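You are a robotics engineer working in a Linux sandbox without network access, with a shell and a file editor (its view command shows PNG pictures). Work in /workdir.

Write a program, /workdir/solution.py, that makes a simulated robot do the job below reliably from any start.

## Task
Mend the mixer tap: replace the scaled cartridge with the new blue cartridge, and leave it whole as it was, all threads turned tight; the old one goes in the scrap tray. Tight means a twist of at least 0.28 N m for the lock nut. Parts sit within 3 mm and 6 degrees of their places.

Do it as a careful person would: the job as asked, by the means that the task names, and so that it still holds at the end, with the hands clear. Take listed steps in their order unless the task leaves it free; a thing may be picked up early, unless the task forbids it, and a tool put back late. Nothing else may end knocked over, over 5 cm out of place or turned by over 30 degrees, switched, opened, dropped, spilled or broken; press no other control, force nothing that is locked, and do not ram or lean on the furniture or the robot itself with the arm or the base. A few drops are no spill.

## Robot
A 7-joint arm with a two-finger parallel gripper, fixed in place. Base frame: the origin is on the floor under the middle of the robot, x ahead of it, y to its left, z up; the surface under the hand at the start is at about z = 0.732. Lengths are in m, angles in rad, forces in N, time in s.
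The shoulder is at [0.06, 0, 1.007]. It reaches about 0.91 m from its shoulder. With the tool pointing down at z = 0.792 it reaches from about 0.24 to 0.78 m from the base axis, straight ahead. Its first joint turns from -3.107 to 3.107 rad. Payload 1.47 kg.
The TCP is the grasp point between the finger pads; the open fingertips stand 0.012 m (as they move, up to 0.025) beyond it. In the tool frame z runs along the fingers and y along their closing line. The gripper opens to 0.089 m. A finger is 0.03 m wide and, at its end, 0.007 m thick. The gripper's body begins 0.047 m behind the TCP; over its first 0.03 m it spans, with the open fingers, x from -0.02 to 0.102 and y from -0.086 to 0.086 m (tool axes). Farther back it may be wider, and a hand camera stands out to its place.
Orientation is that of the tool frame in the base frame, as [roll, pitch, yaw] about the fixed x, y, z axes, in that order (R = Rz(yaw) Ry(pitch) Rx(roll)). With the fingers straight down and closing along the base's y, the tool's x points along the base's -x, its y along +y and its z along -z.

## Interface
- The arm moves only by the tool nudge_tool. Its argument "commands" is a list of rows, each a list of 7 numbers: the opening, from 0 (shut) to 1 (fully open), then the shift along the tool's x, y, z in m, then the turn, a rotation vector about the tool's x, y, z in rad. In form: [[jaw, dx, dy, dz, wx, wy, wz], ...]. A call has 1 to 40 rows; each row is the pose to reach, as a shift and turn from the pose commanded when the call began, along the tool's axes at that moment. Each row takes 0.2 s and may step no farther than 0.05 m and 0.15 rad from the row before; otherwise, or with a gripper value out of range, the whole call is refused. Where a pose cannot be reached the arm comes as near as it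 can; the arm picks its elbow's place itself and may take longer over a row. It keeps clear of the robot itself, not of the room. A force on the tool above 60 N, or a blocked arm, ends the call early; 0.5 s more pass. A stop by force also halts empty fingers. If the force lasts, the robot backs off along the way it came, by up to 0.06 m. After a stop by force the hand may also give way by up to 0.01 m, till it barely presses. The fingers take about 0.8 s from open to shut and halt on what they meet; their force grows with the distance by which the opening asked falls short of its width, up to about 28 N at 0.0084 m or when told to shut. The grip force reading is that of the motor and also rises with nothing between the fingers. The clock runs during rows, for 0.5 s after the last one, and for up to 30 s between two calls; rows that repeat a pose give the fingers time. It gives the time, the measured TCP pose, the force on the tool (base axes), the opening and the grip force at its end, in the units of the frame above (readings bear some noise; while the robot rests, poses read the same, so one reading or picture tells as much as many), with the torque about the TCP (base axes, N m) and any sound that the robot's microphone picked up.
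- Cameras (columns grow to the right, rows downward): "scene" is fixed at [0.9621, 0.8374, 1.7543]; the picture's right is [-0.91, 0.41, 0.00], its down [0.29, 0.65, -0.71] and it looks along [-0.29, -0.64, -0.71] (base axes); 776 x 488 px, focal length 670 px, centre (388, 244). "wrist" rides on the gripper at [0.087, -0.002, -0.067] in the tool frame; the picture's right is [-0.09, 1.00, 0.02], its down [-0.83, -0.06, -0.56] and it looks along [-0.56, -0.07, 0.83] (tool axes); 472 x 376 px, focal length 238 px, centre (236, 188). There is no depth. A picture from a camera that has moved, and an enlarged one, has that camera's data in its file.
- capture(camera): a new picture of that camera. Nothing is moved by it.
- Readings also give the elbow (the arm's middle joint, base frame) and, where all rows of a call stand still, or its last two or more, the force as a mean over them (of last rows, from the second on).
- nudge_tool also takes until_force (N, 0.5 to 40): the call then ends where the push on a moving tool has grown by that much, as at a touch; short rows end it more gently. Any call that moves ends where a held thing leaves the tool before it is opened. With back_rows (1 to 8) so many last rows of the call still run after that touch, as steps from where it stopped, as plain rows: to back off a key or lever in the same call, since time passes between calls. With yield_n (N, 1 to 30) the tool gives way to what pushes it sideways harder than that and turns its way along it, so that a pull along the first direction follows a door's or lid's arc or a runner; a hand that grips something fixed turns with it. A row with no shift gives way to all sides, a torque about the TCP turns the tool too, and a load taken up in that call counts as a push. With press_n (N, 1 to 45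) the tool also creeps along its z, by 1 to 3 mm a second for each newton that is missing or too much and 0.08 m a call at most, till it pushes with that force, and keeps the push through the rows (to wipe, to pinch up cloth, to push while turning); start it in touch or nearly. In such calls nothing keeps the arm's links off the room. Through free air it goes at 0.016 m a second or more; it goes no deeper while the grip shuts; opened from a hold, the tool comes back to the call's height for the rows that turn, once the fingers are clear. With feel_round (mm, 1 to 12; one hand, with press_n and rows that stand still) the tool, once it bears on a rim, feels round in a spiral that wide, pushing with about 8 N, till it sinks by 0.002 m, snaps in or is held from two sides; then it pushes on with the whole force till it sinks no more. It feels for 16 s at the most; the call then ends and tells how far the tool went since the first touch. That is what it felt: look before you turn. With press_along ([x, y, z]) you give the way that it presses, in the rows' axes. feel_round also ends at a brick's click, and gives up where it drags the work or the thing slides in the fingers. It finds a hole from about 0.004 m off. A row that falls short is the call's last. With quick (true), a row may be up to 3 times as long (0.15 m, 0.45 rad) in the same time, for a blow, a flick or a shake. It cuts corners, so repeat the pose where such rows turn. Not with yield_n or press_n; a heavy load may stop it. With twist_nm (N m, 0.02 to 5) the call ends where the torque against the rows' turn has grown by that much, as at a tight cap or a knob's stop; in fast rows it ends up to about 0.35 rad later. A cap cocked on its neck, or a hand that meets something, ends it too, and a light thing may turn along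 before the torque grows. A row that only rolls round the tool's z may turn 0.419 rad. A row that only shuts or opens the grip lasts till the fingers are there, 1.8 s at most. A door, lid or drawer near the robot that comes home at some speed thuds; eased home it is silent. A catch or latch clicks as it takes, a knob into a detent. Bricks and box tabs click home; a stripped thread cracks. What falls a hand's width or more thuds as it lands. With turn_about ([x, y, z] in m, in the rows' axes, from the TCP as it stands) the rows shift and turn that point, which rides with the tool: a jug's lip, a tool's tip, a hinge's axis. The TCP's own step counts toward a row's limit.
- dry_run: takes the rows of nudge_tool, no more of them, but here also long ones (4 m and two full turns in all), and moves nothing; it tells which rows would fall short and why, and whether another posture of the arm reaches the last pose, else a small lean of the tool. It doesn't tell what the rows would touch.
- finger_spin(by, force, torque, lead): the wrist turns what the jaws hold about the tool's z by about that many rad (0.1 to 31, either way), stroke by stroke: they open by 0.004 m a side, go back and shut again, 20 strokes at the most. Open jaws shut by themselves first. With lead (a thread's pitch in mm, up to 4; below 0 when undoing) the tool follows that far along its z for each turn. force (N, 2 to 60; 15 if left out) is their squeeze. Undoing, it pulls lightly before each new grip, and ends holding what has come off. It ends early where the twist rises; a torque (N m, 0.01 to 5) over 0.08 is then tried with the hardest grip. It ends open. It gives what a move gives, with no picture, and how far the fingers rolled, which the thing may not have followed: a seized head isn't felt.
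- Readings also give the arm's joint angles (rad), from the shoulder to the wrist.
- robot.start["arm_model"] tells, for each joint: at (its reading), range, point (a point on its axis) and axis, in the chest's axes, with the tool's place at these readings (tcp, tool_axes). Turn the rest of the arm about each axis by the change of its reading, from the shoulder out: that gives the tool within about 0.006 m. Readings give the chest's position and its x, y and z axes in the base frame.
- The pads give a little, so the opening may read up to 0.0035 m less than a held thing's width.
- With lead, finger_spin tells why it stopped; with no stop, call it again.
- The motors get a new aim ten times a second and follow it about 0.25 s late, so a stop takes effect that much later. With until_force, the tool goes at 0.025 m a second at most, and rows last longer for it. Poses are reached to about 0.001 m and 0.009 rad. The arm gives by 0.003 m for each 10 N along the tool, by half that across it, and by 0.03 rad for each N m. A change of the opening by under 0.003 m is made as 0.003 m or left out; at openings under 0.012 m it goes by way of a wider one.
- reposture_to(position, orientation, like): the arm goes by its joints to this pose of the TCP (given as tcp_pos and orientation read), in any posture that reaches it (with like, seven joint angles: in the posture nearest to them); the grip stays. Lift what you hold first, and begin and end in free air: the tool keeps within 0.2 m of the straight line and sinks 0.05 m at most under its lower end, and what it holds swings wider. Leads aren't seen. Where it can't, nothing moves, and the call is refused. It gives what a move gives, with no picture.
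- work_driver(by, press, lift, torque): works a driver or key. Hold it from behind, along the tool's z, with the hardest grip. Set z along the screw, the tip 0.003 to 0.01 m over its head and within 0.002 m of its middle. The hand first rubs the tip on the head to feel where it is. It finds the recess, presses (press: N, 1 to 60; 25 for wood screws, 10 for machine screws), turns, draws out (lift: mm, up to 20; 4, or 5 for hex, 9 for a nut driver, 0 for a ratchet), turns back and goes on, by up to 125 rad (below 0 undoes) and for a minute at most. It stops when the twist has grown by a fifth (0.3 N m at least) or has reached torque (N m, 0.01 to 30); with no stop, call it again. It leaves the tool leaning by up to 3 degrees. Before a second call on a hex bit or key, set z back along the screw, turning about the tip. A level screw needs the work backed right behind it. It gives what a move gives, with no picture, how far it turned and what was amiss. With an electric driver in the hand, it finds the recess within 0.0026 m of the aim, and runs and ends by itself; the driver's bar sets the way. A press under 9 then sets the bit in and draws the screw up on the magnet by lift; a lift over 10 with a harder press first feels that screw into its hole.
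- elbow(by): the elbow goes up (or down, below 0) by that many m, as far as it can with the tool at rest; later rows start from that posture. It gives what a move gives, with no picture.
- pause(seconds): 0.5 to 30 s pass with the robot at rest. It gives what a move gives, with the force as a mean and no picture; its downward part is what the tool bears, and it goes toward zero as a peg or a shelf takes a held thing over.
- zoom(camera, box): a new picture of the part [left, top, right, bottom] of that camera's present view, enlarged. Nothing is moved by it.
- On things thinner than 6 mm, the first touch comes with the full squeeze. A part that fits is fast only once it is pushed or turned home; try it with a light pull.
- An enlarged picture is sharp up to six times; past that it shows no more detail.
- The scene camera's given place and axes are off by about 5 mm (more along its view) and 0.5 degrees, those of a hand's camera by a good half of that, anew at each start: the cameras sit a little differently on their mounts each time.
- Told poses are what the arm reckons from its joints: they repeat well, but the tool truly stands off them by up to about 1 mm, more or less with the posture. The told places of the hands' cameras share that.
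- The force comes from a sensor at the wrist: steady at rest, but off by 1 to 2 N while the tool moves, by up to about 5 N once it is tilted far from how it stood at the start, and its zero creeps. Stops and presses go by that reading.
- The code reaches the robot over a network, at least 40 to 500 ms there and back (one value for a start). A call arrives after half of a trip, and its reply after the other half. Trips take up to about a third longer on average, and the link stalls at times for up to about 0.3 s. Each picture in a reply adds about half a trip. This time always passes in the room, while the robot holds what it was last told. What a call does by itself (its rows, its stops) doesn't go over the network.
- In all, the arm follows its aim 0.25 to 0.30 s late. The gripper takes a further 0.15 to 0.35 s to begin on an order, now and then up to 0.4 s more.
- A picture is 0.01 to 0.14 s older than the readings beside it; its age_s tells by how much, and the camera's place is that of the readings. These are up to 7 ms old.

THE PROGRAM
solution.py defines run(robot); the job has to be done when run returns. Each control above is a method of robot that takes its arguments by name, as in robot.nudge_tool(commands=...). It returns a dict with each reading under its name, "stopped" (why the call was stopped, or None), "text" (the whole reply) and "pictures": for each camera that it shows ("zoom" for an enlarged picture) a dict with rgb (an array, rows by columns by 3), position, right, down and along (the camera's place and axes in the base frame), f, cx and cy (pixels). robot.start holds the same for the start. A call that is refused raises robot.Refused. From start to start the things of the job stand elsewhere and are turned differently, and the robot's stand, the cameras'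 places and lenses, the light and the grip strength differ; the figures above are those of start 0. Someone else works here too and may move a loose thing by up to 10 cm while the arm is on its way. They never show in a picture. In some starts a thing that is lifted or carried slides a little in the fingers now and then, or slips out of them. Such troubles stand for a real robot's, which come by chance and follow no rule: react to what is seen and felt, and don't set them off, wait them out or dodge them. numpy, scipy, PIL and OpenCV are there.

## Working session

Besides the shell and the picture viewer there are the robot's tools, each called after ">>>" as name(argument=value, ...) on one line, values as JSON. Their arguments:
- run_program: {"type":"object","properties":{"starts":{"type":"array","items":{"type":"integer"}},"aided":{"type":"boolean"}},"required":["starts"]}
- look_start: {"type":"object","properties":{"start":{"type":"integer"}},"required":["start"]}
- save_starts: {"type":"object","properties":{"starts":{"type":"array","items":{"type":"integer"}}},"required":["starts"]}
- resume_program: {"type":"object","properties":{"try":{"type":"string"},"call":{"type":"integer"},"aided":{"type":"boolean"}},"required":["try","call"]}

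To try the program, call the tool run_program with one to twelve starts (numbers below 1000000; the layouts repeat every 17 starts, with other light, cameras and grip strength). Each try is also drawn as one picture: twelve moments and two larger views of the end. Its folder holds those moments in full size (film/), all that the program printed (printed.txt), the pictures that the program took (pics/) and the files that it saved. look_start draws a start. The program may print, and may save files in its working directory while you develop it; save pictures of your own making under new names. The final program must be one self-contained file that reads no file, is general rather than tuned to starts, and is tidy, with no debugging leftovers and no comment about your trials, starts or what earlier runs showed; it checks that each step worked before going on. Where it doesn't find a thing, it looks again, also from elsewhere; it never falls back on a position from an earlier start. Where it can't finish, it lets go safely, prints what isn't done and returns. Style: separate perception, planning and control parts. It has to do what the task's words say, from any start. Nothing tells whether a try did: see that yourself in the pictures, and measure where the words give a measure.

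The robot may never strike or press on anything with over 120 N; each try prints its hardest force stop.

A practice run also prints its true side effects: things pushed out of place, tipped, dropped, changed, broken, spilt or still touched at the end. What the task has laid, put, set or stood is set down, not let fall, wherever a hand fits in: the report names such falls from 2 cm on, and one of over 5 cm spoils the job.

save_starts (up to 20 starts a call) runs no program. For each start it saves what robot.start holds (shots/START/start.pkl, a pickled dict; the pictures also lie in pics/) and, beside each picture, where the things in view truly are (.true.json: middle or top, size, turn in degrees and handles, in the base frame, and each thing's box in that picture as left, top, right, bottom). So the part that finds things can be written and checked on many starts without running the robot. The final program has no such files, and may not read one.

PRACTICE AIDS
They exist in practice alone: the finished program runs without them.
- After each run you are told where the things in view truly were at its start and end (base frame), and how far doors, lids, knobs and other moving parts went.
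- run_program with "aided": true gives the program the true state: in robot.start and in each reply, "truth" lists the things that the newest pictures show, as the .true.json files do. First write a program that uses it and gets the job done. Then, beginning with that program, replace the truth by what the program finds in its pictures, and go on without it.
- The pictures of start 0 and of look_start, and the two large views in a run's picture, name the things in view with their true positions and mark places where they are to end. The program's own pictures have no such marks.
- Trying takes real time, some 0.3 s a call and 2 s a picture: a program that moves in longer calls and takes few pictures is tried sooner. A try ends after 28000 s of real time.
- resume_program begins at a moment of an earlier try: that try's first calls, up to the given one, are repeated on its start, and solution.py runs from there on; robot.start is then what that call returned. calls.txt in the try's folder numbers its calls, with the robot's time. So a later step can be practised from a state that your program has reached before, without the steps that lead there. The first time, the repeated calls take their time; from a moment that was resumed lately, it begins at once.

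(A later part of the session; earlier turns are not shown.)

```bash
cd /workdir && wc -l src/*.py && cat src/c_plan.py
```

```text
    88 src/a_base.py
   131 src/a_parts.py
   140 src/b_dots.py
   148 src/b_find.py
   165 src/b_fit.py
   114 src/b_map.py
   249 src/c_plan.py
   265 src/d_arm.py
    58 src/d_hand.py
   477 src/e_job.py
   178 src/e_scout.py
    69 src/x_aided.py
    51 src/x_collect.py
    70 src/x_dev.py
    40 src/x_drop.py
     6 src/x_p.py
    12 src/x_t.py
     4 src/z_run.py
  2265 total


# ----------------------------------------------------------------------------
# Planning
# ----------------------------------------------------------------------------

UPPER_ARM, FOREARM, ARM_RADIUS = 0.298, 0.351, 0.056
EASY_REACH, FULL_REACH = 0.618, 0.64    # of the wrist, from the shoulder
LEAST_LEAN, MOST_LEAN = -0.73, 1.08     # of a hand near the ground
EASY_LEAN = 0.45                        # of a hand on its way
FINGER_GAP = 0.018                      # the opening beyond a part's width, coming and going
CLUTTER_HEIGHT = 0.26


def hand_points(opening):
    """Points on the outside of the fingers, the gripper's body and the camera (tool frame)."""
    fingers = [[x, side * (opening / 2 + out), z] for x in (-0.015, 0, 0.015) for side in (-1, 1)
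               for out, z in ((0, 0.024), (0.007, 0.024), (0.014, 0.008), (0.02, -0.012),
                              (0.036, -0.03), (0.042, -0.047))]
    camera = [[x, y, -0.047] for x in (0.045, 0.075, 0.104) for y in (-0.03, 0, 0.03)]
    body = [at_height(0.05 * heading(angle), z)
            for angle in np.radians(np.arange(0, 360, 45)) for z in (-0.077, -0.12, -0.17)]
    return np.array(fingers + camera + body)


def wrist_place(tcp, along):
    """The place of the wrist joint, for a tool that points along a direction."""
    flange = tcp - 0.247 * along
    out = flange - SHOULDER
    return flange - 0.076 * unit(out - np.sum(out * along, -1, keepdims=True) * along)


def forearm_points(wrist):
    """The middles of balls that fill the cranked forearm, with the elbow raised."""
    span, way = np.linalg.norm(wrist - SHOULDER, axis=-1, keepdims=True), unit(wrist - SHOULDER)
    ahead = np.minimum((span ** 2 + UPPER_ARM ** 2 - FOREARM ** 2) / (2 * span), UPPER_ARM)
    above = unit(UP - way * way[..., 2:])
    elbow = SHOULDER + ahead * way + np.sqrt(UPPER_ARM ** 2 - ahead ** 2) * above
    spine = [elbow, *np.linspace(elbow + 0.07 * above + 0.035 * way, wrist, 7)[1:]]
    return np.stack([point + aside * np.cross(way, above) for point in spine for aside in (-0.03, 0.03)], -2)


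def within_reach(tcp, axes):
    """The point itself, or the nearest one towards the shoulder that the arm reaches."""
    while np.linalg.norm(wrist_place(tcp, axes[:, 2]) - SHOULDER) > FULL_REACH and radius(tcp) > 0.3:
        tcp = tcp - 0.002 * heading(azimuth(tcp))
    return tcp


def upright_lean(in_hand):
    """The lean of the hand at which a part so held is upright."""
    return math.atan2(in_hand.axes[0, 2], -in_hand.axes[2, 2])


def quarter_turns(in_hand, margin=0.0):
    """By how many right angles a part so held is still tipped when it is set down."""
    return next(count for count in (0, 1, -1, 2, -2)
                if LEAST_LEAN + margin < upright_lean(in_hand) + count * math.pi / 2 < MOST_LEAN - margin)


def footing(part, in_hand):
    """The point that a part so held will rest on, with z the way up then (tool frame)."""
    count = quarter_turns(in_hand)
    axes = turn([0, -count * math.pi / 2, 0]) @ in_hand.axes
    return Pose(part.middle(in_hand) - (part.radius if count % 2 else part.height / 2) * axes[:, 2], axes)


def holding_pose(part, in_hand, spot, yaw):
    """The tool's pose, near a yaw, that stands a part so held on a spot."""
    foot, axes = footing(part, in_hand), tool_axes(yaw)
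    axis = axes @ foot.axes[:, 2]
    axes = turn(np.cross(axis, UP) / np.sinc(math.acos(np.clip(axis[2], 0, 1)) / math.pi)) @ axes
    return Pose(spot - axes @ foot.position, axes)


def laying_path(part, in_hand):
    """How to lay an upturned lever over on its handle's end, so that it turns in the fingers.

    Gives the lever's last pose and the tool's poses, with the handle's end at the origin.
    """
    upright = upright_lean(in_hand)
    last = np.clip(upright, -EASY_LEAN, 0.7)
    first, tools = last + (upright - last) / 3, []
    for share in np.linspace(0, 1, 7):
        pose = Pose(np.zeros(3), tool_axes(0, first + share * (upright - first)) @ in_hand.axes)
        hull = part.hull(pose)
        pose = pose.shifted(-at_height(hull[-1], hull[:, 2].min()))
        axes = tool_axes(0, first + share * (last - first))
        tools.append(Pose(part.middle(pose) - axes @ part.middle(in_hand), axes))
    return pose, tools


def possible_grips(part, pose):
    """Yaw, lean and sideways roll of the tool for gripping a part, and how awkward each is."""
    outward, axis = azimuth(pose.position), pose.axes[:, 2]
    if part.handle:
        rolls = (0, -0.17, 0.17)
        yaws = [(pose.yaw + back * math.pi + aside, 0.012 * back + 0.06 * abs(aside))
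                for back in (0, 1) for aside in (0, -0.5, 0.5)]
    elif math.sin(pose.tilt) > 0.2:
        rolls = (0, -0.2, 0.2, -0.38, 0.38) if abs(axis[2]) < 0.5 else (0, -0.17, 0.17)
        yaws = [(math.atan2(axis[1], axis[0]) + back * math.pi, 0.0) for back in (0, 1)]
    else:
        rolls = (0,)
        yaws = [(outward + offset, 0.0) for offset in np.radians(np.arange(-135, 136, 15))]
    for (yaw, awkwardness), lean, roll in product(yaws, np.radians(np.arange(-40, 61, 5)), rolls):
        offset = wrap(yaw - outward)
        if abs(offset) < 2.8:
            yield (outward + offset, lean, roll,
                   awkwardness + 0.002 * abs(offset) + 0.02 * abs(lean) + 0.12 * abs(roll))


class Planner:
    """Chooses spots and tool poses that keep the arm clear of all else."""

    def __init__(self, bench):
        self.bench, ground, tap = bench, bench.ground, bench.tap
        known = (ground.near_line(tap.apply([-0.02, 0, 0]), tap.apply([0.06, 0, 0]), 0.10)
                 | ground.near_line(bench.tray, bench.tray, TRAY_RADIUS + 0.015)
                 | ground.near_line(bench.new.pose.position, bench.new.pose.position, 0.05))
        self.from_unknown = ground.distance_from(~ground.bare & ~known)
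        self.from_board = ground.distance_from(ground.on_board > 0)

    def obstacles(self, part):
        """All but a part, as upright blocks: (top's middle, yaw, half sizes, rounding)."""
        bench, tap, scale = self.bench, self.bench.tap, self.bench.scale
        yield bench.level(RIM), 0.0, (0, 0), 0.026 * scale
        for ahead, top, half in ((0.061, SPOUT_TOP, (0.061, 0.014)), (0.022, PLATE_TOP, (0.08, 0.0625))):
            yield tap.apply(scale * np.array([ahead, 0, top])), tap.yaw, scale * np.array(half), 0.0
        yield bench.tray + (TRAY_HEIGHT - TRAY_FLOOR) * UP, 0.0, (0, 0), TRAY_RADIUS
        if part is not bench.old:
            yield bench.tray + bench.old.height * UP, 0.0, (0, 0), bench.old.radius
        for other in bench.others(part):
            foot, head = other.pose.position, other.pose.apply(other.height * UP)
            top = other.hull(other.pose)[:, 2].max()
            yield (at_height((foot + head) / 2, top), math.atan2(*(head - foot)[1::-1]),
                   (apart(foot, head) / 2, 0), other.radius)
            if other.handle:
                half = other.handle / 2
                yield at_height(other.pose.apply([half, 0, 0]), top), other.pose.yaw, (half, 0.01), 0.0

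    def clearance(self, points, part):
        """How far each point lies from everything but a part.

        Wherever no bare ground was seen, something tall may stand that leans away from the board.
        """
        ground, height = self.bench.ground, points[..., 2] - self.bench.tap.position[2]
        room = np.max([ground.read(self.from_unknown, points), height - CLUTTER_HEIGHT,
                       0.54 * height - np.maximum(ground.read(self.from_board, points) - 0.025, 0)], 0)
        for top, yaw, half, rounding in self.obstacles(part):
            local = (points - top) @ turn(yaw * UP)
            beside = np.linalg.norm(np.maximum(np.abs(local[..., :2]) - half, 0), axis=-1)
            room = np.minimum(room, np.maximum(beside - rounding, local[..., 2]))
        return room

    def reaches(self, tcp, along, span, part):
        """Whether the arm gets the tool there with its forearm clear and its wrist not bent back."""
        wrist = wrist_place(tcp, along)
        forearm = forearm_points(wrist)
        bend = np.cross(unit(forearm[..., -1, :] - forearm[..., -3, :]), along)
        return ((np.linalg.norm(wrist - SHOULDER, axis=-1) < span)
                & (np.sum(bend * unit(np.cross(UP, wrist - SHOULDER)), -1) > -0.3)
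                & (self.clearance(forearm, part).min(-1) > ARM_RADIUS))

    def free_spot(self, part, pose, tools):
        """A level place with room for a part's pose and the tool's, given about the origin."""
        bench, ground = self.bench, self.bench.ground
        cells = ground.cells[::3, ::3].reshape(-1, 2)
        spots = np.c_[cells, np.full(len(cells), ground.board_z - BOARD_THICKNESS)]
        distance, out = (np.linalg.norm(cells - point[:2], axis=1) for point in (bench.tap.position, SHOULDER))
        keep = (distance < 0.55) & (out > 0.42) & (self.clearance(spots, part) > part.radius)
        spots, distance, out = spots[keep], distance[keep], out[keep]
        foot = 1.1 * part.hull(pose) * [1, 1, 0]
        hand = hand_points(2 * part.radius + FINGER_GAP + 0.006)
        outside = np.vstack([foot] + [tool.apply(hand) for tool in tools])
        way = np.linspace(bench.level(PLATE_TOP + 0.01), spots + (PLATE_TOP + 0.02) * UP, 20, axis=1)
        over_things = distance * (self.clearance(way, part) < 0.008).mean(1)
        comfort = (0.012 * ground.read(ground.on_board, spots) - 0.06 * distance - 0.1 * over_things
                   - 0.08 * np.maximum(out - 0.62, 0))
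        outward = np.arctan2(*(spots - SHOULDER).T[1::-1])
        best_score, best = -np.inf, None
        for offset in np.radians(np.arange(-135, 136, 22.5)) if len(spots) else ():
            if any(abs(wrap(offset + tool.yaw)) > 2.4 for tool in tools):
                continue
            swing = turn((outward + offset)[:, None] * UP).transpose(0, 2, 1)
            kept = np.flatnonzero(np.all([self.reaches(spots + tool.position @ swing, tool.axes[:, 2] @ swing,
                                                       EASY_REACH - 0.01, part) for tool in tools], 0))
            if not len(kept):
                continue
            places, swing = spots[kept, None], swing[kept]
            room = np.minimum(self.clearance(places + outside @ swing, part).min(1),
                              3 * abs(ground.read(self.from_board, places + foot @ swing)).min(1) - 0.02)
            score = (np.minimum(room, 0.028) + comfort[kept] - 0.001 * abs(offset)
                     - 0.1 * part.handle * abs(math.cos(offset)))
            score[room < 0.005] = -np.inf
            if score.max() > best_score:
                best_score, best = score.max(), (spots[kept[score.argmax()]], offset)
        if best is None:
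            raise Failure(f"there is no free spot for the {part.name}")
        spot, offset = best
        return at_height(spot, ground.support(spot)), azimuth(spot) + offset

    def regrip_spot(self, part, pose, tools):
        """A free spot, if possible with room for the next grip, which rights a tipped part."""
        yaw, lean = pose.yaw if part.handle else 0.0, 0.0
        if pose.tilt > 2.3:
            lean = 0.97
        elif pose.tilt > 0.8:
            yaw, lean = math.atan2(pose.axes[1, 2], pose.axes[0, 2]), -0.62
        axes = tool_axes(yaw, lean)
        with suppress(Failure):
            return self.free_spot(part, pose, tools + [Pose(self.grip_point(part, pose, axes), axes)])
        return self.free_spot(part, pose, tools)

    def parking_spot(self, part, in_hand):
        """A spot for a held part, and the tool's yaw there."""
        tool = holding_pose(part, in_hand, np.zeros(3), 0.0)
        return self.regrip_spot(part, tool * in_hand, [tool])

    def grip_point(self, part, pose, axes):
        """Where the TCP goes to grip a part with the tool so turned."""
        bench, along, axis = self.bench, axes[:, 2], pose.axes[:, 2]
        askew = np.linalg.norm(np.cross(along, axis))
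        tips = pose.apply((part.grip_height + 0.013 * askew + 0.008) * UP)
        tips += (0.008 if axis[2] > -0.5 else 0.014) * along
        floor = max(bench.lowest(part, pose), bench.level(RIM)[2] if bench.on_tap(pose) else -np.inf)
        tips[2] = max(tips[2], floor + 0.003 + 0.014 * abs(axes[2, 0]) + (part.grip_width / 2 + 0.016) * abs(axes[2, 1]))
        return tips - finger_length(part.grip_width) * along

    def approach(self, part, pose, shunned=()):
        """The tool's yaw, lean and axes for gripping a part at a pose, unlike any shunned axes."""
        hand = hand_points(2 * part.radius + FINGER_GAP)
        best_score, best = -np.inf, None
        for yaw, lean, roll, awkwardness in possible_grips(part, pose):
            axes = tool_axes(yaw, lean) @ turn([roll, 0, 0])
            tool = Pose(self.grip_point(part, pose, axes), axes)
            room = self.clearance(tool.apply(hand), part).min()
            if room < -0.045:
                continue
            score = (min(room, 0.02) + 3 * min(room, 0.004) - awkwardness
                     - 0.03 * np.linalg.norm(axes[:, 2] + pose.axes[:, 2])
                     - (0, 0.03, 0.06, 0.045)[quarter_turns(tool.inverse() * pose, 0.1)]
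                     - 0.02 * sum(np.abs(np.diag(old.T @ axes)).min() > 0.92 for old in shunned))
            for span, strain in ((EASY_REACH, 0.0), (FULL_REACH, 0.03)):
                if score - strain > best_score and self.reaches(tool.position, axes[:, 2], span, part):
                    best_score, best = score - strain, (yaw, lean, axes)
        if best is None:
            raise Failure(f"the place of the {part.name} is out of reach")
        return best
```

```bash
cd /workdir && cat src/d_hand.py src/e_job.py
```

```text
class Hand:
    """The gripper with what it holds, and its ways over the bench."""

    def __init__(self, arm, bench):
        self.arm, self.bench = arm, bench
        self.held, self.in_hand = None, None

    @property
    def held_pose(self):
        return self.arm.pose * self.in_hand

    def clear_height(self, lean=0.0):
        """A height of the TCP at which the hand and its load pass over the tap and its parts."""
        tops = [part.hull(part.pose)[:, 2].max() for part in self.bench.others(None)]
        hangs = [-self.held.hull(Pose(np.zeros(3), tool_axes(0, lean)) * self.in_hand)[:, 2].min()
                 for lean in (np.linspace(self.arm.lean, lean, 5) if self.held else ())]
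        return max(self.bench.level(RIM)[2], *tops) + max([0.026, *hangs]) + 0.022

    def travel(self, point, yaw, lean=0.0):
        """Up, round the shoulder on the outer of the two radii, and over a point."""
        arm, z, easy = self.arm, self.clear_height(lean), np.clip(lean, -EASY_LEAN, EASY_LEAN)
        arm.rise(z)
        arm.straighten()
        if radius(point) < radius(arm.aim) - 0.07:
            arm.sweep(polar(radius(arm.aim), azimuth(point), z), yaw, easy)
        elif radius(point) > radius(arm.aim) + 0.07:
            arm.sweep(polar(radius(point), azimuth(arm.aim), z), arm.yaw, arm.lean)
        arm.sweep(at_height(point, z), yaw, easy)
        if lean != easy:
            arm.sweep(at_height(point, z), yaw, lean)
            arm.raise_elbow()

    def grip(self, part):
        arm = self.arm
        arm.tare()
        arm.set_opening(0)
        if not part.grip_width - 0.006 < arm.opening < 2 * part.radius + 0.003:
            arm.set_opening(2 * part.radius + FINGER_GAP)
            part.astray = not part.seated
            raise Mishap(f"the {part.name} was not gripped")
        in_hand = arm.pose.inverse() * part.pose
        off_middle = in_hand.apply((part.grip_height + 0.008) * UP)[1]
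        self.held, self.in_hand = part, in_hand.shifted([0, -off_middle, 0])
        part.pose, part.seated, part.astray, arm.gripping = None, False, False, True

    def release(self):
        """Open the fingers and note where the part stays; a lost one has to be looked for."""
        arm, part, pose = self.arm, self.held, self.held_pose
        self.held, arm.gripping = None, False
        if arm.empty:
            part.pose = Pose(at_height(pose.position, self.bench.tap.position[2]), pose.axes)
            part.astray = True
        else:
            part.pose = pose
            part.seated = np.linalg.norm(pose.position - self.bench.seat(part).position) < 0.003
        arm.set_opening(2 * part.radius + FINGER_GAP)


# ----------------------------------------------------------------------------
# Control: handling the parts
# ----------------------------------------------------------------------------

STROKE = math.radians(300)      # of the wrist, on the lock nut
LIGHT_PULL = 6.5                # N; well under what lifts the tap
TIGHT_TWIST, LEAST_TWIST = 0.48, 0.36
LIGHT_PUSH, FIRM_PUSH, HARD_PUSH = 21, 46, 54
BESIDE_STEM = 0.0245            # from the tap's axis to shut fingers that press on the dome
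ATTEMPTS = 8


class Fitter:
    """Takes parts off the tap or the table, and puts them where they belong."""

    def __init__(self, scout):
        self.scout, self.arm, self.hand, self.bench = scout, scout.arm, scout.hand, scout.bench
        self.planner = Planner(self.bench)
        self.shunned = []

    def transfer(self, part, deliver):
        """Take a part from wherever it is and deliver it, starting over after a mishap."""
        self.shunned = []
        for attempts_left in reversed(range(ATTEMPTS)):
            try:
                if self.hand.held is None:
                    self.take(part)
                return deliver()
            except Mishap:
                if not attempts_left:
                    raise
                self.back_out()

    def back_out(self):
        """Get the hand into free air, leaving behind a part that is caught in the tap."""
        arm, hand = self.arm, self.hand
        try:
            if hand.held is not None and not arm.empty:
                pose = hand.held_pose
                if self.bench.on_tap(pose) and self.height_over(hand.held.entry) < -0.008:
                    arm.relax()
                    hand.release()
            arm.move(arm.position + 0.01 * UP, step=0.006)
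            arm.rise(hand.clear_height(), step=0.012)
        except Mishap:
            pass
        if hand.held is not None and arm.empty:
            hand.release()

    def height_over(self, level):
        """How far the held part's foot is over a height that counts from the board."""
        return self.hand.held_pose.position[2] - self.bench.tap.position[2] - level

    def tap_yaw(self):
        return facing(self.bench.tap.position, self.bench.tap.yaw)

    # Taking a part

    def take(self, part):
        arm, hand, bench = self.arm, self.hand, self.bench
        if part.seated:
            self.reach_into_tap(part)
        else:
            self.reach_for(part)
        on_tap = bench.on_tap(part.pose)
        hand.grip(part)
        if on_tap:
            arm.relax()
            if part is bench.nut:
                self.unscrew_nut()
            self.draw_off()
        else:
            arm.slide(0.008, LIGHT_PULL)
        if arm.force[2] < -5:
            arm.relax()
            hand.release()
            raise Mishap(f"the {part.name} did not come free")
        arm.rise(hand.clear_height(), step=0.02)
        self.scout.check_hold()

    def reach_into_tap(self, part):
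        """Put the open fingers round a part that sits in its place."""
        self.scout.track_tap()
        yaw = azimuth(part.pose.position) - STROKE / 2 if part is self.bench.nut else self.tap_yaw()
        goal = self.planner.grip_point(part, part.pose, tool_axes(yaw))
        self.hand.travel(goal, yaw)
        self.arm.set_opening(part.grip_width + FINGER_GAP)
        self.arm.close_in(goal)

    def reach_for(self, part):
        """Put the open fingers round a loose part, making sure of it on the way down."""
        arm, just_found = self.arm, part.astray
        if part.astray:
            self.scout.find(part)
        yaw, lean, axes = self.planner.approach(part, part.pose, self.shunned)

        def goal():
            if not self.scout.check_place(part) and not just_found:
                raise Mishap(f"the {part.name} is not where it was")
            return self.planner.grip_point(part, part.pose, axes)

        self.hand.travel(self.planner.grip_point(part, part.pose, axes), yaw, lean)
        arm.set_opening(part.grip_width + FINGER_GAP)
        if not arm.descend(at_height(goal(), part.hull(part.pose)[:, 2].max() + 0.036), axes):
            arm.tare()
            arm.feel(goal() - arm.position, force=4, step=0.004)
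        if np.linalg.norm(goal() - arm.position) > 0.0045:
            self.shunned.append(axes)
            raise Mishap(f"the fingers did not get round the {part.name}")

    def draw_off(self):
        """Pull the held part off the tap; wiggle it where a plain pull would lift the tap."""
        arm, hand, part = self.arm, self.hand, self.hand.held
        if part in (self.bench.lever, self.bench.dome):
            arm.slide(0.003, 30)
        stuck, side = 0, 1
        self.scout.check_hold()
        while stuck < 7:
            height = self.height_over(part.entry)
            if height > 0 or arm.slide(-height, LIGHT_PULL, step=0.0025):
                arm.relax()
                return
            if hand.in_hand.position[2] > part.grip_height + 0.034:
                self.regrip_lower()
            elif stuck % 3 < 2 or part is self.bench.lever:
                arm.waggle(arm.aim - 0.05 * UP, 0.025 * arm.aim_axes[:, 0], (1, 1, -1, -1) * 9)
            else:
                side = -side
                arm.waggle(arm.aim, 0.12 * side * UP, (1, 1, 0, -1, -1, 0) * 2)
            self.scout.check_hold()
            stuck = stuck + 1 if self.height_over(part.entry) < height + 0.0008 else 0
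        raise Mishap(f"the {part.name} did not come off")

    def regrip_lower(self):
        arm, part = self.arm, self.hand.held
        arm.relax()
        self.hand.release()
        arm.close_in(self.planner.grip_point(part, part.pose, arm.aim_axes))
        self.hand.grip(part)
        arm.relax()

    def unscrew_nut(self):
        arm, axis, loose = self.arm, self.bench.tap.position, False
        for _ in range(10):
            if arm.slide(0.004, 3.5):
                return
            arm.relax()
            if arm.yaw > azimuth(axis):
                self.regrip_nut(azimuth(axis) - STROKE / 2)
            if not loose:
                self.loosen_nut()
            loose = not arm.screw(axis, azimuth(axis) + STROKE / 2 - arm.yaw, PITCH, 0.25, twist_nm=0.25)
            arm.relax()
        raise Mishap("the lock nut did not come off")

    def loosen_nut(self):
        """Break the nut loose, bearing down so that the tap does not turn along on the board."""
        arm, axis = self.arm, self.bench.tap.position
        for force in (7, 16, 24):
            arm.slide(-0.0015, force)
            arm.screw(axis, 0.35, PITCH, 0.05)
            if abs(arm.torque[2]) < 0.2:
                return arm.relax()
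            arm.screw(axis, -0.25, PITCH, 0.05)
        raise Mishap("the lock nut did not come loose")

    def regrip_nut(self, yaw):
        """Let go of the nut in its thread, turn the wrist back and grip it again."""
        arm, bench = self.arm, self.bench
        goal = self.planner.grip_point(bench.nut, bench.seat(bench.nut), tool_axes(yaw)) + 0.0015 * UP
        self.hand.release()
        arm.move(goal + 0.006 * UP, tool_axes(arm.yaw))
        arm.screw(goal, yaw - arm.yaw, 0.0, 0.39)
        arm.close_in(goal, tool_axes(yaw))
        foot = np.clip(bench.nut.pose.position[2], bench.seat(bench.nut).position[2], bench.level(RIM)[2])
        bench.nut.pose = Pose.upright(at_height(goal, foot))
        self.hand.grip(bench.nut)
        arm.relax()

    def square_tap(self):
        """Where the work has turned the bare tap on the board, turn it back by its body."""
        arm, bench = self.arm, self.bench
        self.scout.track_tap()
        back = wrap(bench.first_yaw - bench.tap.yaw)
        if abs(back) < 0.2:
            return
        width = bench.dome.grip_width
        self.hand.travel(bench.tap.position, self.tap_yaw() - back / 2)
        arm.set_opening(width + FINGER_GAP)
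        arm.close_in(bench.level(RIM - 0.018) + finger_length(width) * UP)
        arm.set_opening(0)
        arm.screw(bench.tap.position, back, 0.0, 0.03)
        arm.set_opening(width + FINGER_GAP)
        bench.place_tap(Pose.upright(bench.tap.position, bench.first_yaw))
        self.scout.track_tap()

    # Setting a part down

    def bring(self, foot, yaw):
        """Bring the held part down to hang level at foot, allowing for slides on the way."""
        arm, hand = self.arm, self.hand
        tool = holding_pose(hand.held, hand.in_hand, foot, yaw())
        hand.travel(tool.position, yaw(), math.asin(tool.axes[2, 0]))
        seen = self.scout.check_hold()
        for _ in range(4):
            tool, before = holding_pose(hand.held, hand.in_hand, foot, yaw()), hand.in_hand
            arm.move(within_reach(at_height(tool.position, arm.aim[2]), tool.axes), tool.axes)
            arm.close_in(tool.position)
            seen = self.scout.check_hold() or seen
            if (np.linalg.norm(hand.in_hand.position - before.position) < 0.001
                    and np.linalg.norm(hand.in_hand.axes[:, 2] - before.axes[:, 2]) < 0.02):
                break
        arm.tare()
        return seen

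    def set_down(self, spot, yaw):
        arm, part = self.arm, self.hand.held
        self.bring(spot + 0.026 * UP, lambda: yaw)
        if not arm.feel(-0.044 * UP) or self.bench.lowest(part, self.hand.held_pose) > spot[2] + 0.013:
            raise Mishap(f"the {part.name} found no level ground")
        self.let_go()

    def lay_over(self):
        """Turn an upturned lever the right way up, with its handle's end on the ground."""
        arm, hand = self.arm, self.hand
        pose, tools = laying_path(hand.held, hand.in_hand)
        spot, yaw = self.planner.regrip_spot(hand.held, pose, tools[::3])
        first, *rest = (Pose.upright(spot, yaw) * tool for tool in tools)
        hand.travel(first.position, yaw, math.asin(first.axes[2, 0]))
        arm.descend(first.position + 0.02 * UP, first.axes)
        arm.feel(-0.035 * UP, force=2.5)
        arm.follow([(tool.position, tool.axes) for tool in rest], step=0.004, until_force=18)
        self.let_go()

    def let_go(self):
        """Leave the held part on the ground, and see where it stays."""
        part = self.hand.held
        self.hand.release()
        self.arm.rise(part.hull(part.pose)[:, 2].max() + 0.044, step=0.015)
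        if not self.scout.check_place(part):
            self.scout.find(part)

    def park(self):
        part, in_hand = self.hand.held, self.hand.in_hand
        if part.handle and quarter_turns(in_hand) % 2:
            self.lay_over()
        else:
            self.set_down(*self.planner.parking_spot(part, in_hand))

    def scrap(self):
        bench = self.bench
        self.hold_well(0.2)
        self.scout.check_tray(self.planner.approach(bench.old, Pose.upright(bench.tray))[0])
        self.set_down(bench.tray, self.planner.approach(bench.old, Pose.upright(bench.tray))[0])
        if not self.scrapped():
            raise Mishap("the old cartridge is not in the tray")

    def scrapped(self):
        """Look whether the old cartridge is in the tray."""
        old = self.bench.old
        self.scout.find_tray()
        if not self.scout.check_place(old):
            self.scout.find(old)
        return apart(old.middle(old.pose), self.bench.tray) < 0.028

    # Putting a part into the tap

    def hold_well(self, most_askew):
        """Where the part sits askew or far out in the fingers, set it down and take it anew."""
        part = self.hand.held
        for _ in range(5):
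            gripped = self.hand.in_hand.apply(part.grip_height * UP)
            if (math.pi - self.hand.in_hand.tilt < most_askew and abs(gripped[0]) < 0.009
                    and gripped[2] < finger_length(part.grip_width) + 0.007):
                return
            self.park()
            self.take(part)
        raise Mishap(f"the {part.name} could not be taken the right way up")

    def enter(self, yaw, deep_enough, most_askew):
        """Lower the held part into the tap till it bears; where it catches, try round about."""
        arm, bench, part = self.arm, self.bench, self.hand.held
        self.hold_well(most_askew)
        self.scout.track_tap(None if part is bench.nut else yaw(), arm.lean)
        if not self.bring(bench.tap.position + part.entry * UP, yaw):
            self.park()
            raise Mishap(f"the {part.name} could not be made out in the hand")
        if math.pi - self.hand.in_hand.tilt > most_askew + 0.02:
            raise Mishap(f"the {part.name} sits askew in the hand")
        start = arm.aim
        for k in range(7):
            if k:
                arm.move(at_height(arm.aim, start[2]), step=0.006)
                arm.move(start + 0.0013 * heading(k * math.tau / 6))
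            for _ in range(3):
                arm.feel((deep_enough - part.seat - 0.005 - self.height_over(part.seat)) * UP)
                if self.height_over(deep_enough) < 0:
                    return
                if not arm.slide(-0.002, 6, step=0.002):
                    break
        arm.move(at_height(arm.aim, start[2]), step=0.006)
        raise Mishap(f"the {part.name} did not go into its place")

    def feel_top(self, part, above, aside=0.0, opening=0.0):
        """How much higher than in its place a part's top is felt, so far aside of its axis."""
        arm = self.arm
        top = self.bench.seat(part).apply(part.height * UP) + aside * heading(arm.yaw)
        if apart(top, arm.aim) > 0.005:
            arm.rise(self.hand.clear_height())
        arm.move(at_height(top, arm.aim[2]))
        return arm.touch(top + above * UP, opening, above + 0.006) - top[2]

    def press_home(self, part, force, aside=0.0):
        """Press on a part's top with the shut fingers; gives how high it then stands."""
        arm = self.arm
        above = part.pose.position[2] - self.bench.seat(part).position[2] + 0.008
        high = self.feel_top(part, above, aside)
        start = arm.aim
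        arm.move(start - TOUCH_RETREAT * UP)
        arm.press(high + 0.004, force)
        arm.follow([(at_height(start, arm.position[2] + 0.008), arm.aim_axes)], step=0.012)
        return self.feel_top(part, max(high, 0) + 0.004, aside)

    def leave_in_tap(self):
        """Let go of the part, and come upright over the tap."""
        self.arm.relax()
        self.scout.check_hold()
        self.hand.release()
        self.hand.travel(self.bench.tap.position, self.arm.yaw)

    def settle(self, part):
        part.seated, part.pose = True, self.bench.seat(part)

    def insert_cartridge(self):
        arm, bench, part = self.arm, self.bench, self.bench.new
        rim = RIM * bench.scale

        def yaw():
            return azimuth(bench.tap.position) if self.hand.in_hand.axes[0, 2] > 0.1 else self.tap_yaw()

        chosen = yaw()
        self.enter(lambda: chosen, rim - 0.002, 0.75)
        tips = arm.position[2] - finger_length(arm.opening) - 0.015 * abs(math.sin(arm.lean))
        arm.slide(bench.level(RIM)[2] + 0.004 - tips, FIRM_PUSH)
        self.leave_in_tap()
        for force, limit in ((LIGHT_PUSH, 0.0006), (HARD_PUSH, 0.001), (HARD_PUSH, 0.002)):
            if self.press_home(part, force) < limit:
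                return self.settle(part)
        part.astray = not part.seated
        raise Mishap("the new cartridge did not go home")

    def screw_on_nut(self):
        arm, bench, nut = self.arm, self.bench, self.bench.nut
        self.enter(lambda: azimuth(bench.tap.position) + STROKE / 2, RIM * bench.scale + 0.003, 0.07)
        axis = bench.tap.position
        arm.move(arm.aim - 0.002 * UP)
        for stroke in range(7):
            if stroke:
                self.regrip_nut(azimuth(axis) + STROKE / 2)
            home = arm.screw(axis, -STROKE, PITCH, 0.25 if stroke < 2 else 0.08, twist_nm=0.22)
            tight = home and self.tighten_nut()
            if tight:
                break
        self.hand.release()
        arm.move(bench.level(0.145) + 0.025 * UP, tool_axes(arm.yaw))
        if not tight or self.feel_top(nut, 0.009, opening=0.031 * bench.scale) > 0.002:
            raise Mishap("the lock nut did not tighten")
        self.settle(nut)
        with suppress(Mishap):
            self.square_tap()

    def tighten_nut(self):
        """Turn the nut on in small steps; says whether it bore the twist that makes it tight."""
        arm, axis, borne = self.arm, self.bench.tap.position, 0.0
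        for attempt in range(3):
            if attempt or arm.yaw < azimuth(axis) - STROKE / 2 + 0.4:
                self.regrip_nut(azimuth(axis) + 0.17 * attempt)
            arm.relax()
            arm.slide(-0.002, 9)    # so that the tap does not turn along on the board
            for _ in range(14):
                arm.screw(axis, -0.035, 0.0, 0.036)
                borne = max(borne, arm.torque[2])
                if borne > TIGHT_TWIST:
                    return True
        return borne > LEAST_TWIST

    def push_on(self):
        """Push the dome or the lever on, turned as it was, till it snaps home."""
        arm, bench, part = self.arm, self.bench, self.hand.held

        def yaw():
            outward = azimuth(bench.tap.position)
            wanted = wrap(bench.seat(part).yaw + self.hand.in_hand.yaw - outward)
            return outward + (np.clip(wanted, -2.5, 2.5) if part is bench.dome else wanted)

        snaps = arm.snaps
        self.enter(yaw, part.seat + 0.004, 0.14)
        if arm.snaps == snaps:
            arm.press(self.height_over(part.seat) + 0.002, LIGHT_PUSH)
        self.leave_in_tap()
        aside = BESIDE_STEM if part is bench.dome else 0.0
        high = self.feel_top(part, 0.006, aside) if arm.snaps > snaps else math.inf
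        for side in (1, -1, 1):
            if arm.snaps == snaps:
                high = self.press_home(part, HARD_PUSH, side * aside)
        if high > (0.0025 if arm.snaps > snaps else 0.0005):
            raise Mishap(f"the {part.name} did not snap home")
        self.settle(part)
        view = self.scout.track_tap()
        if part is bench.lever:
            pose = self.scout.finder.turned_by_dots(view, bench.seat(part))
            if pose is not None and abs(wrap(pose.yaw - bench.seat(part).yaw)) > 0.07:
                raise Mishap("the lever sits turned")


# ----------------------------------------------------------------------------
# The job
# ----------------------------------------------------------------------------


class Job:
    def __init__(self, robot):
        self.arm = Arm(robot)
        self.scout = Scout(self.arm, Eyes(robot, self.arm))
        self.fitter = None
        self.troubles = (Failure, Mishap, robot.Refused)

    def get_ready(self):
        try:
            self.scout.explore()
        except Mishap:
            self.scout.explore()
        self.fitter = Fitter(self.scout)

    def steps(self):
        bench, fitter = self.scout.bench, self.fitter
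        return [("take off the lever", bench.lever, fitter.park),
                ("take off the dome", bench.dome, fitter.park),
                ("unscrew the lock nut", bench.nut, fitter.park),
                ("put the old cartridge in the tray", bench.old, fitter.scrap),
                ("insert the new cartridge", bench.new, fitter.insert_cartridge),
                ("screw the lock nut tight", bench.nut, fitter.screw_on_nut),
                ("push on the dome", bench.dome, fitter.push_on),
                ("push on the lever", bench.lever, fitter.push_on)]

    def withdraw(self):
        """Set down whatever is still held, and lift the open hand clear."""
        with suppress(*self.troubles):
            if self.arm.gripping:
                self.fitter.back_out()
            if self.arm.gripping:
                self.fitter.park()
        with suppress(*self.troubles):
            if self.arm.gripping:
                self.arm.feel(-0.3 * UP, step=0.005)
        with suppress(*self.troubles):
            if self.arm.gripping:
                self.scout.hand.release()
            self.arm.rise(SURVEY_Z)

    def run(self):
        left = [("mend the tap",)]
        try:
            self.get_ready()
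            left = self.steps()
            while left:
                self.fitter.transfer(*left[0][1:])
                left.pop(0)
            left = self.steps()[3:4]
            if not self.fitter.scrapped():
                self.fitter.transfer(*left[0][1:])
            print("The tap is mended.")
        except self.troubles as trouble:
            print(f"Stopped: {trouble}. Not done: {'; '.join(step[0] for step in left)}.")
        self.withdraw()
```

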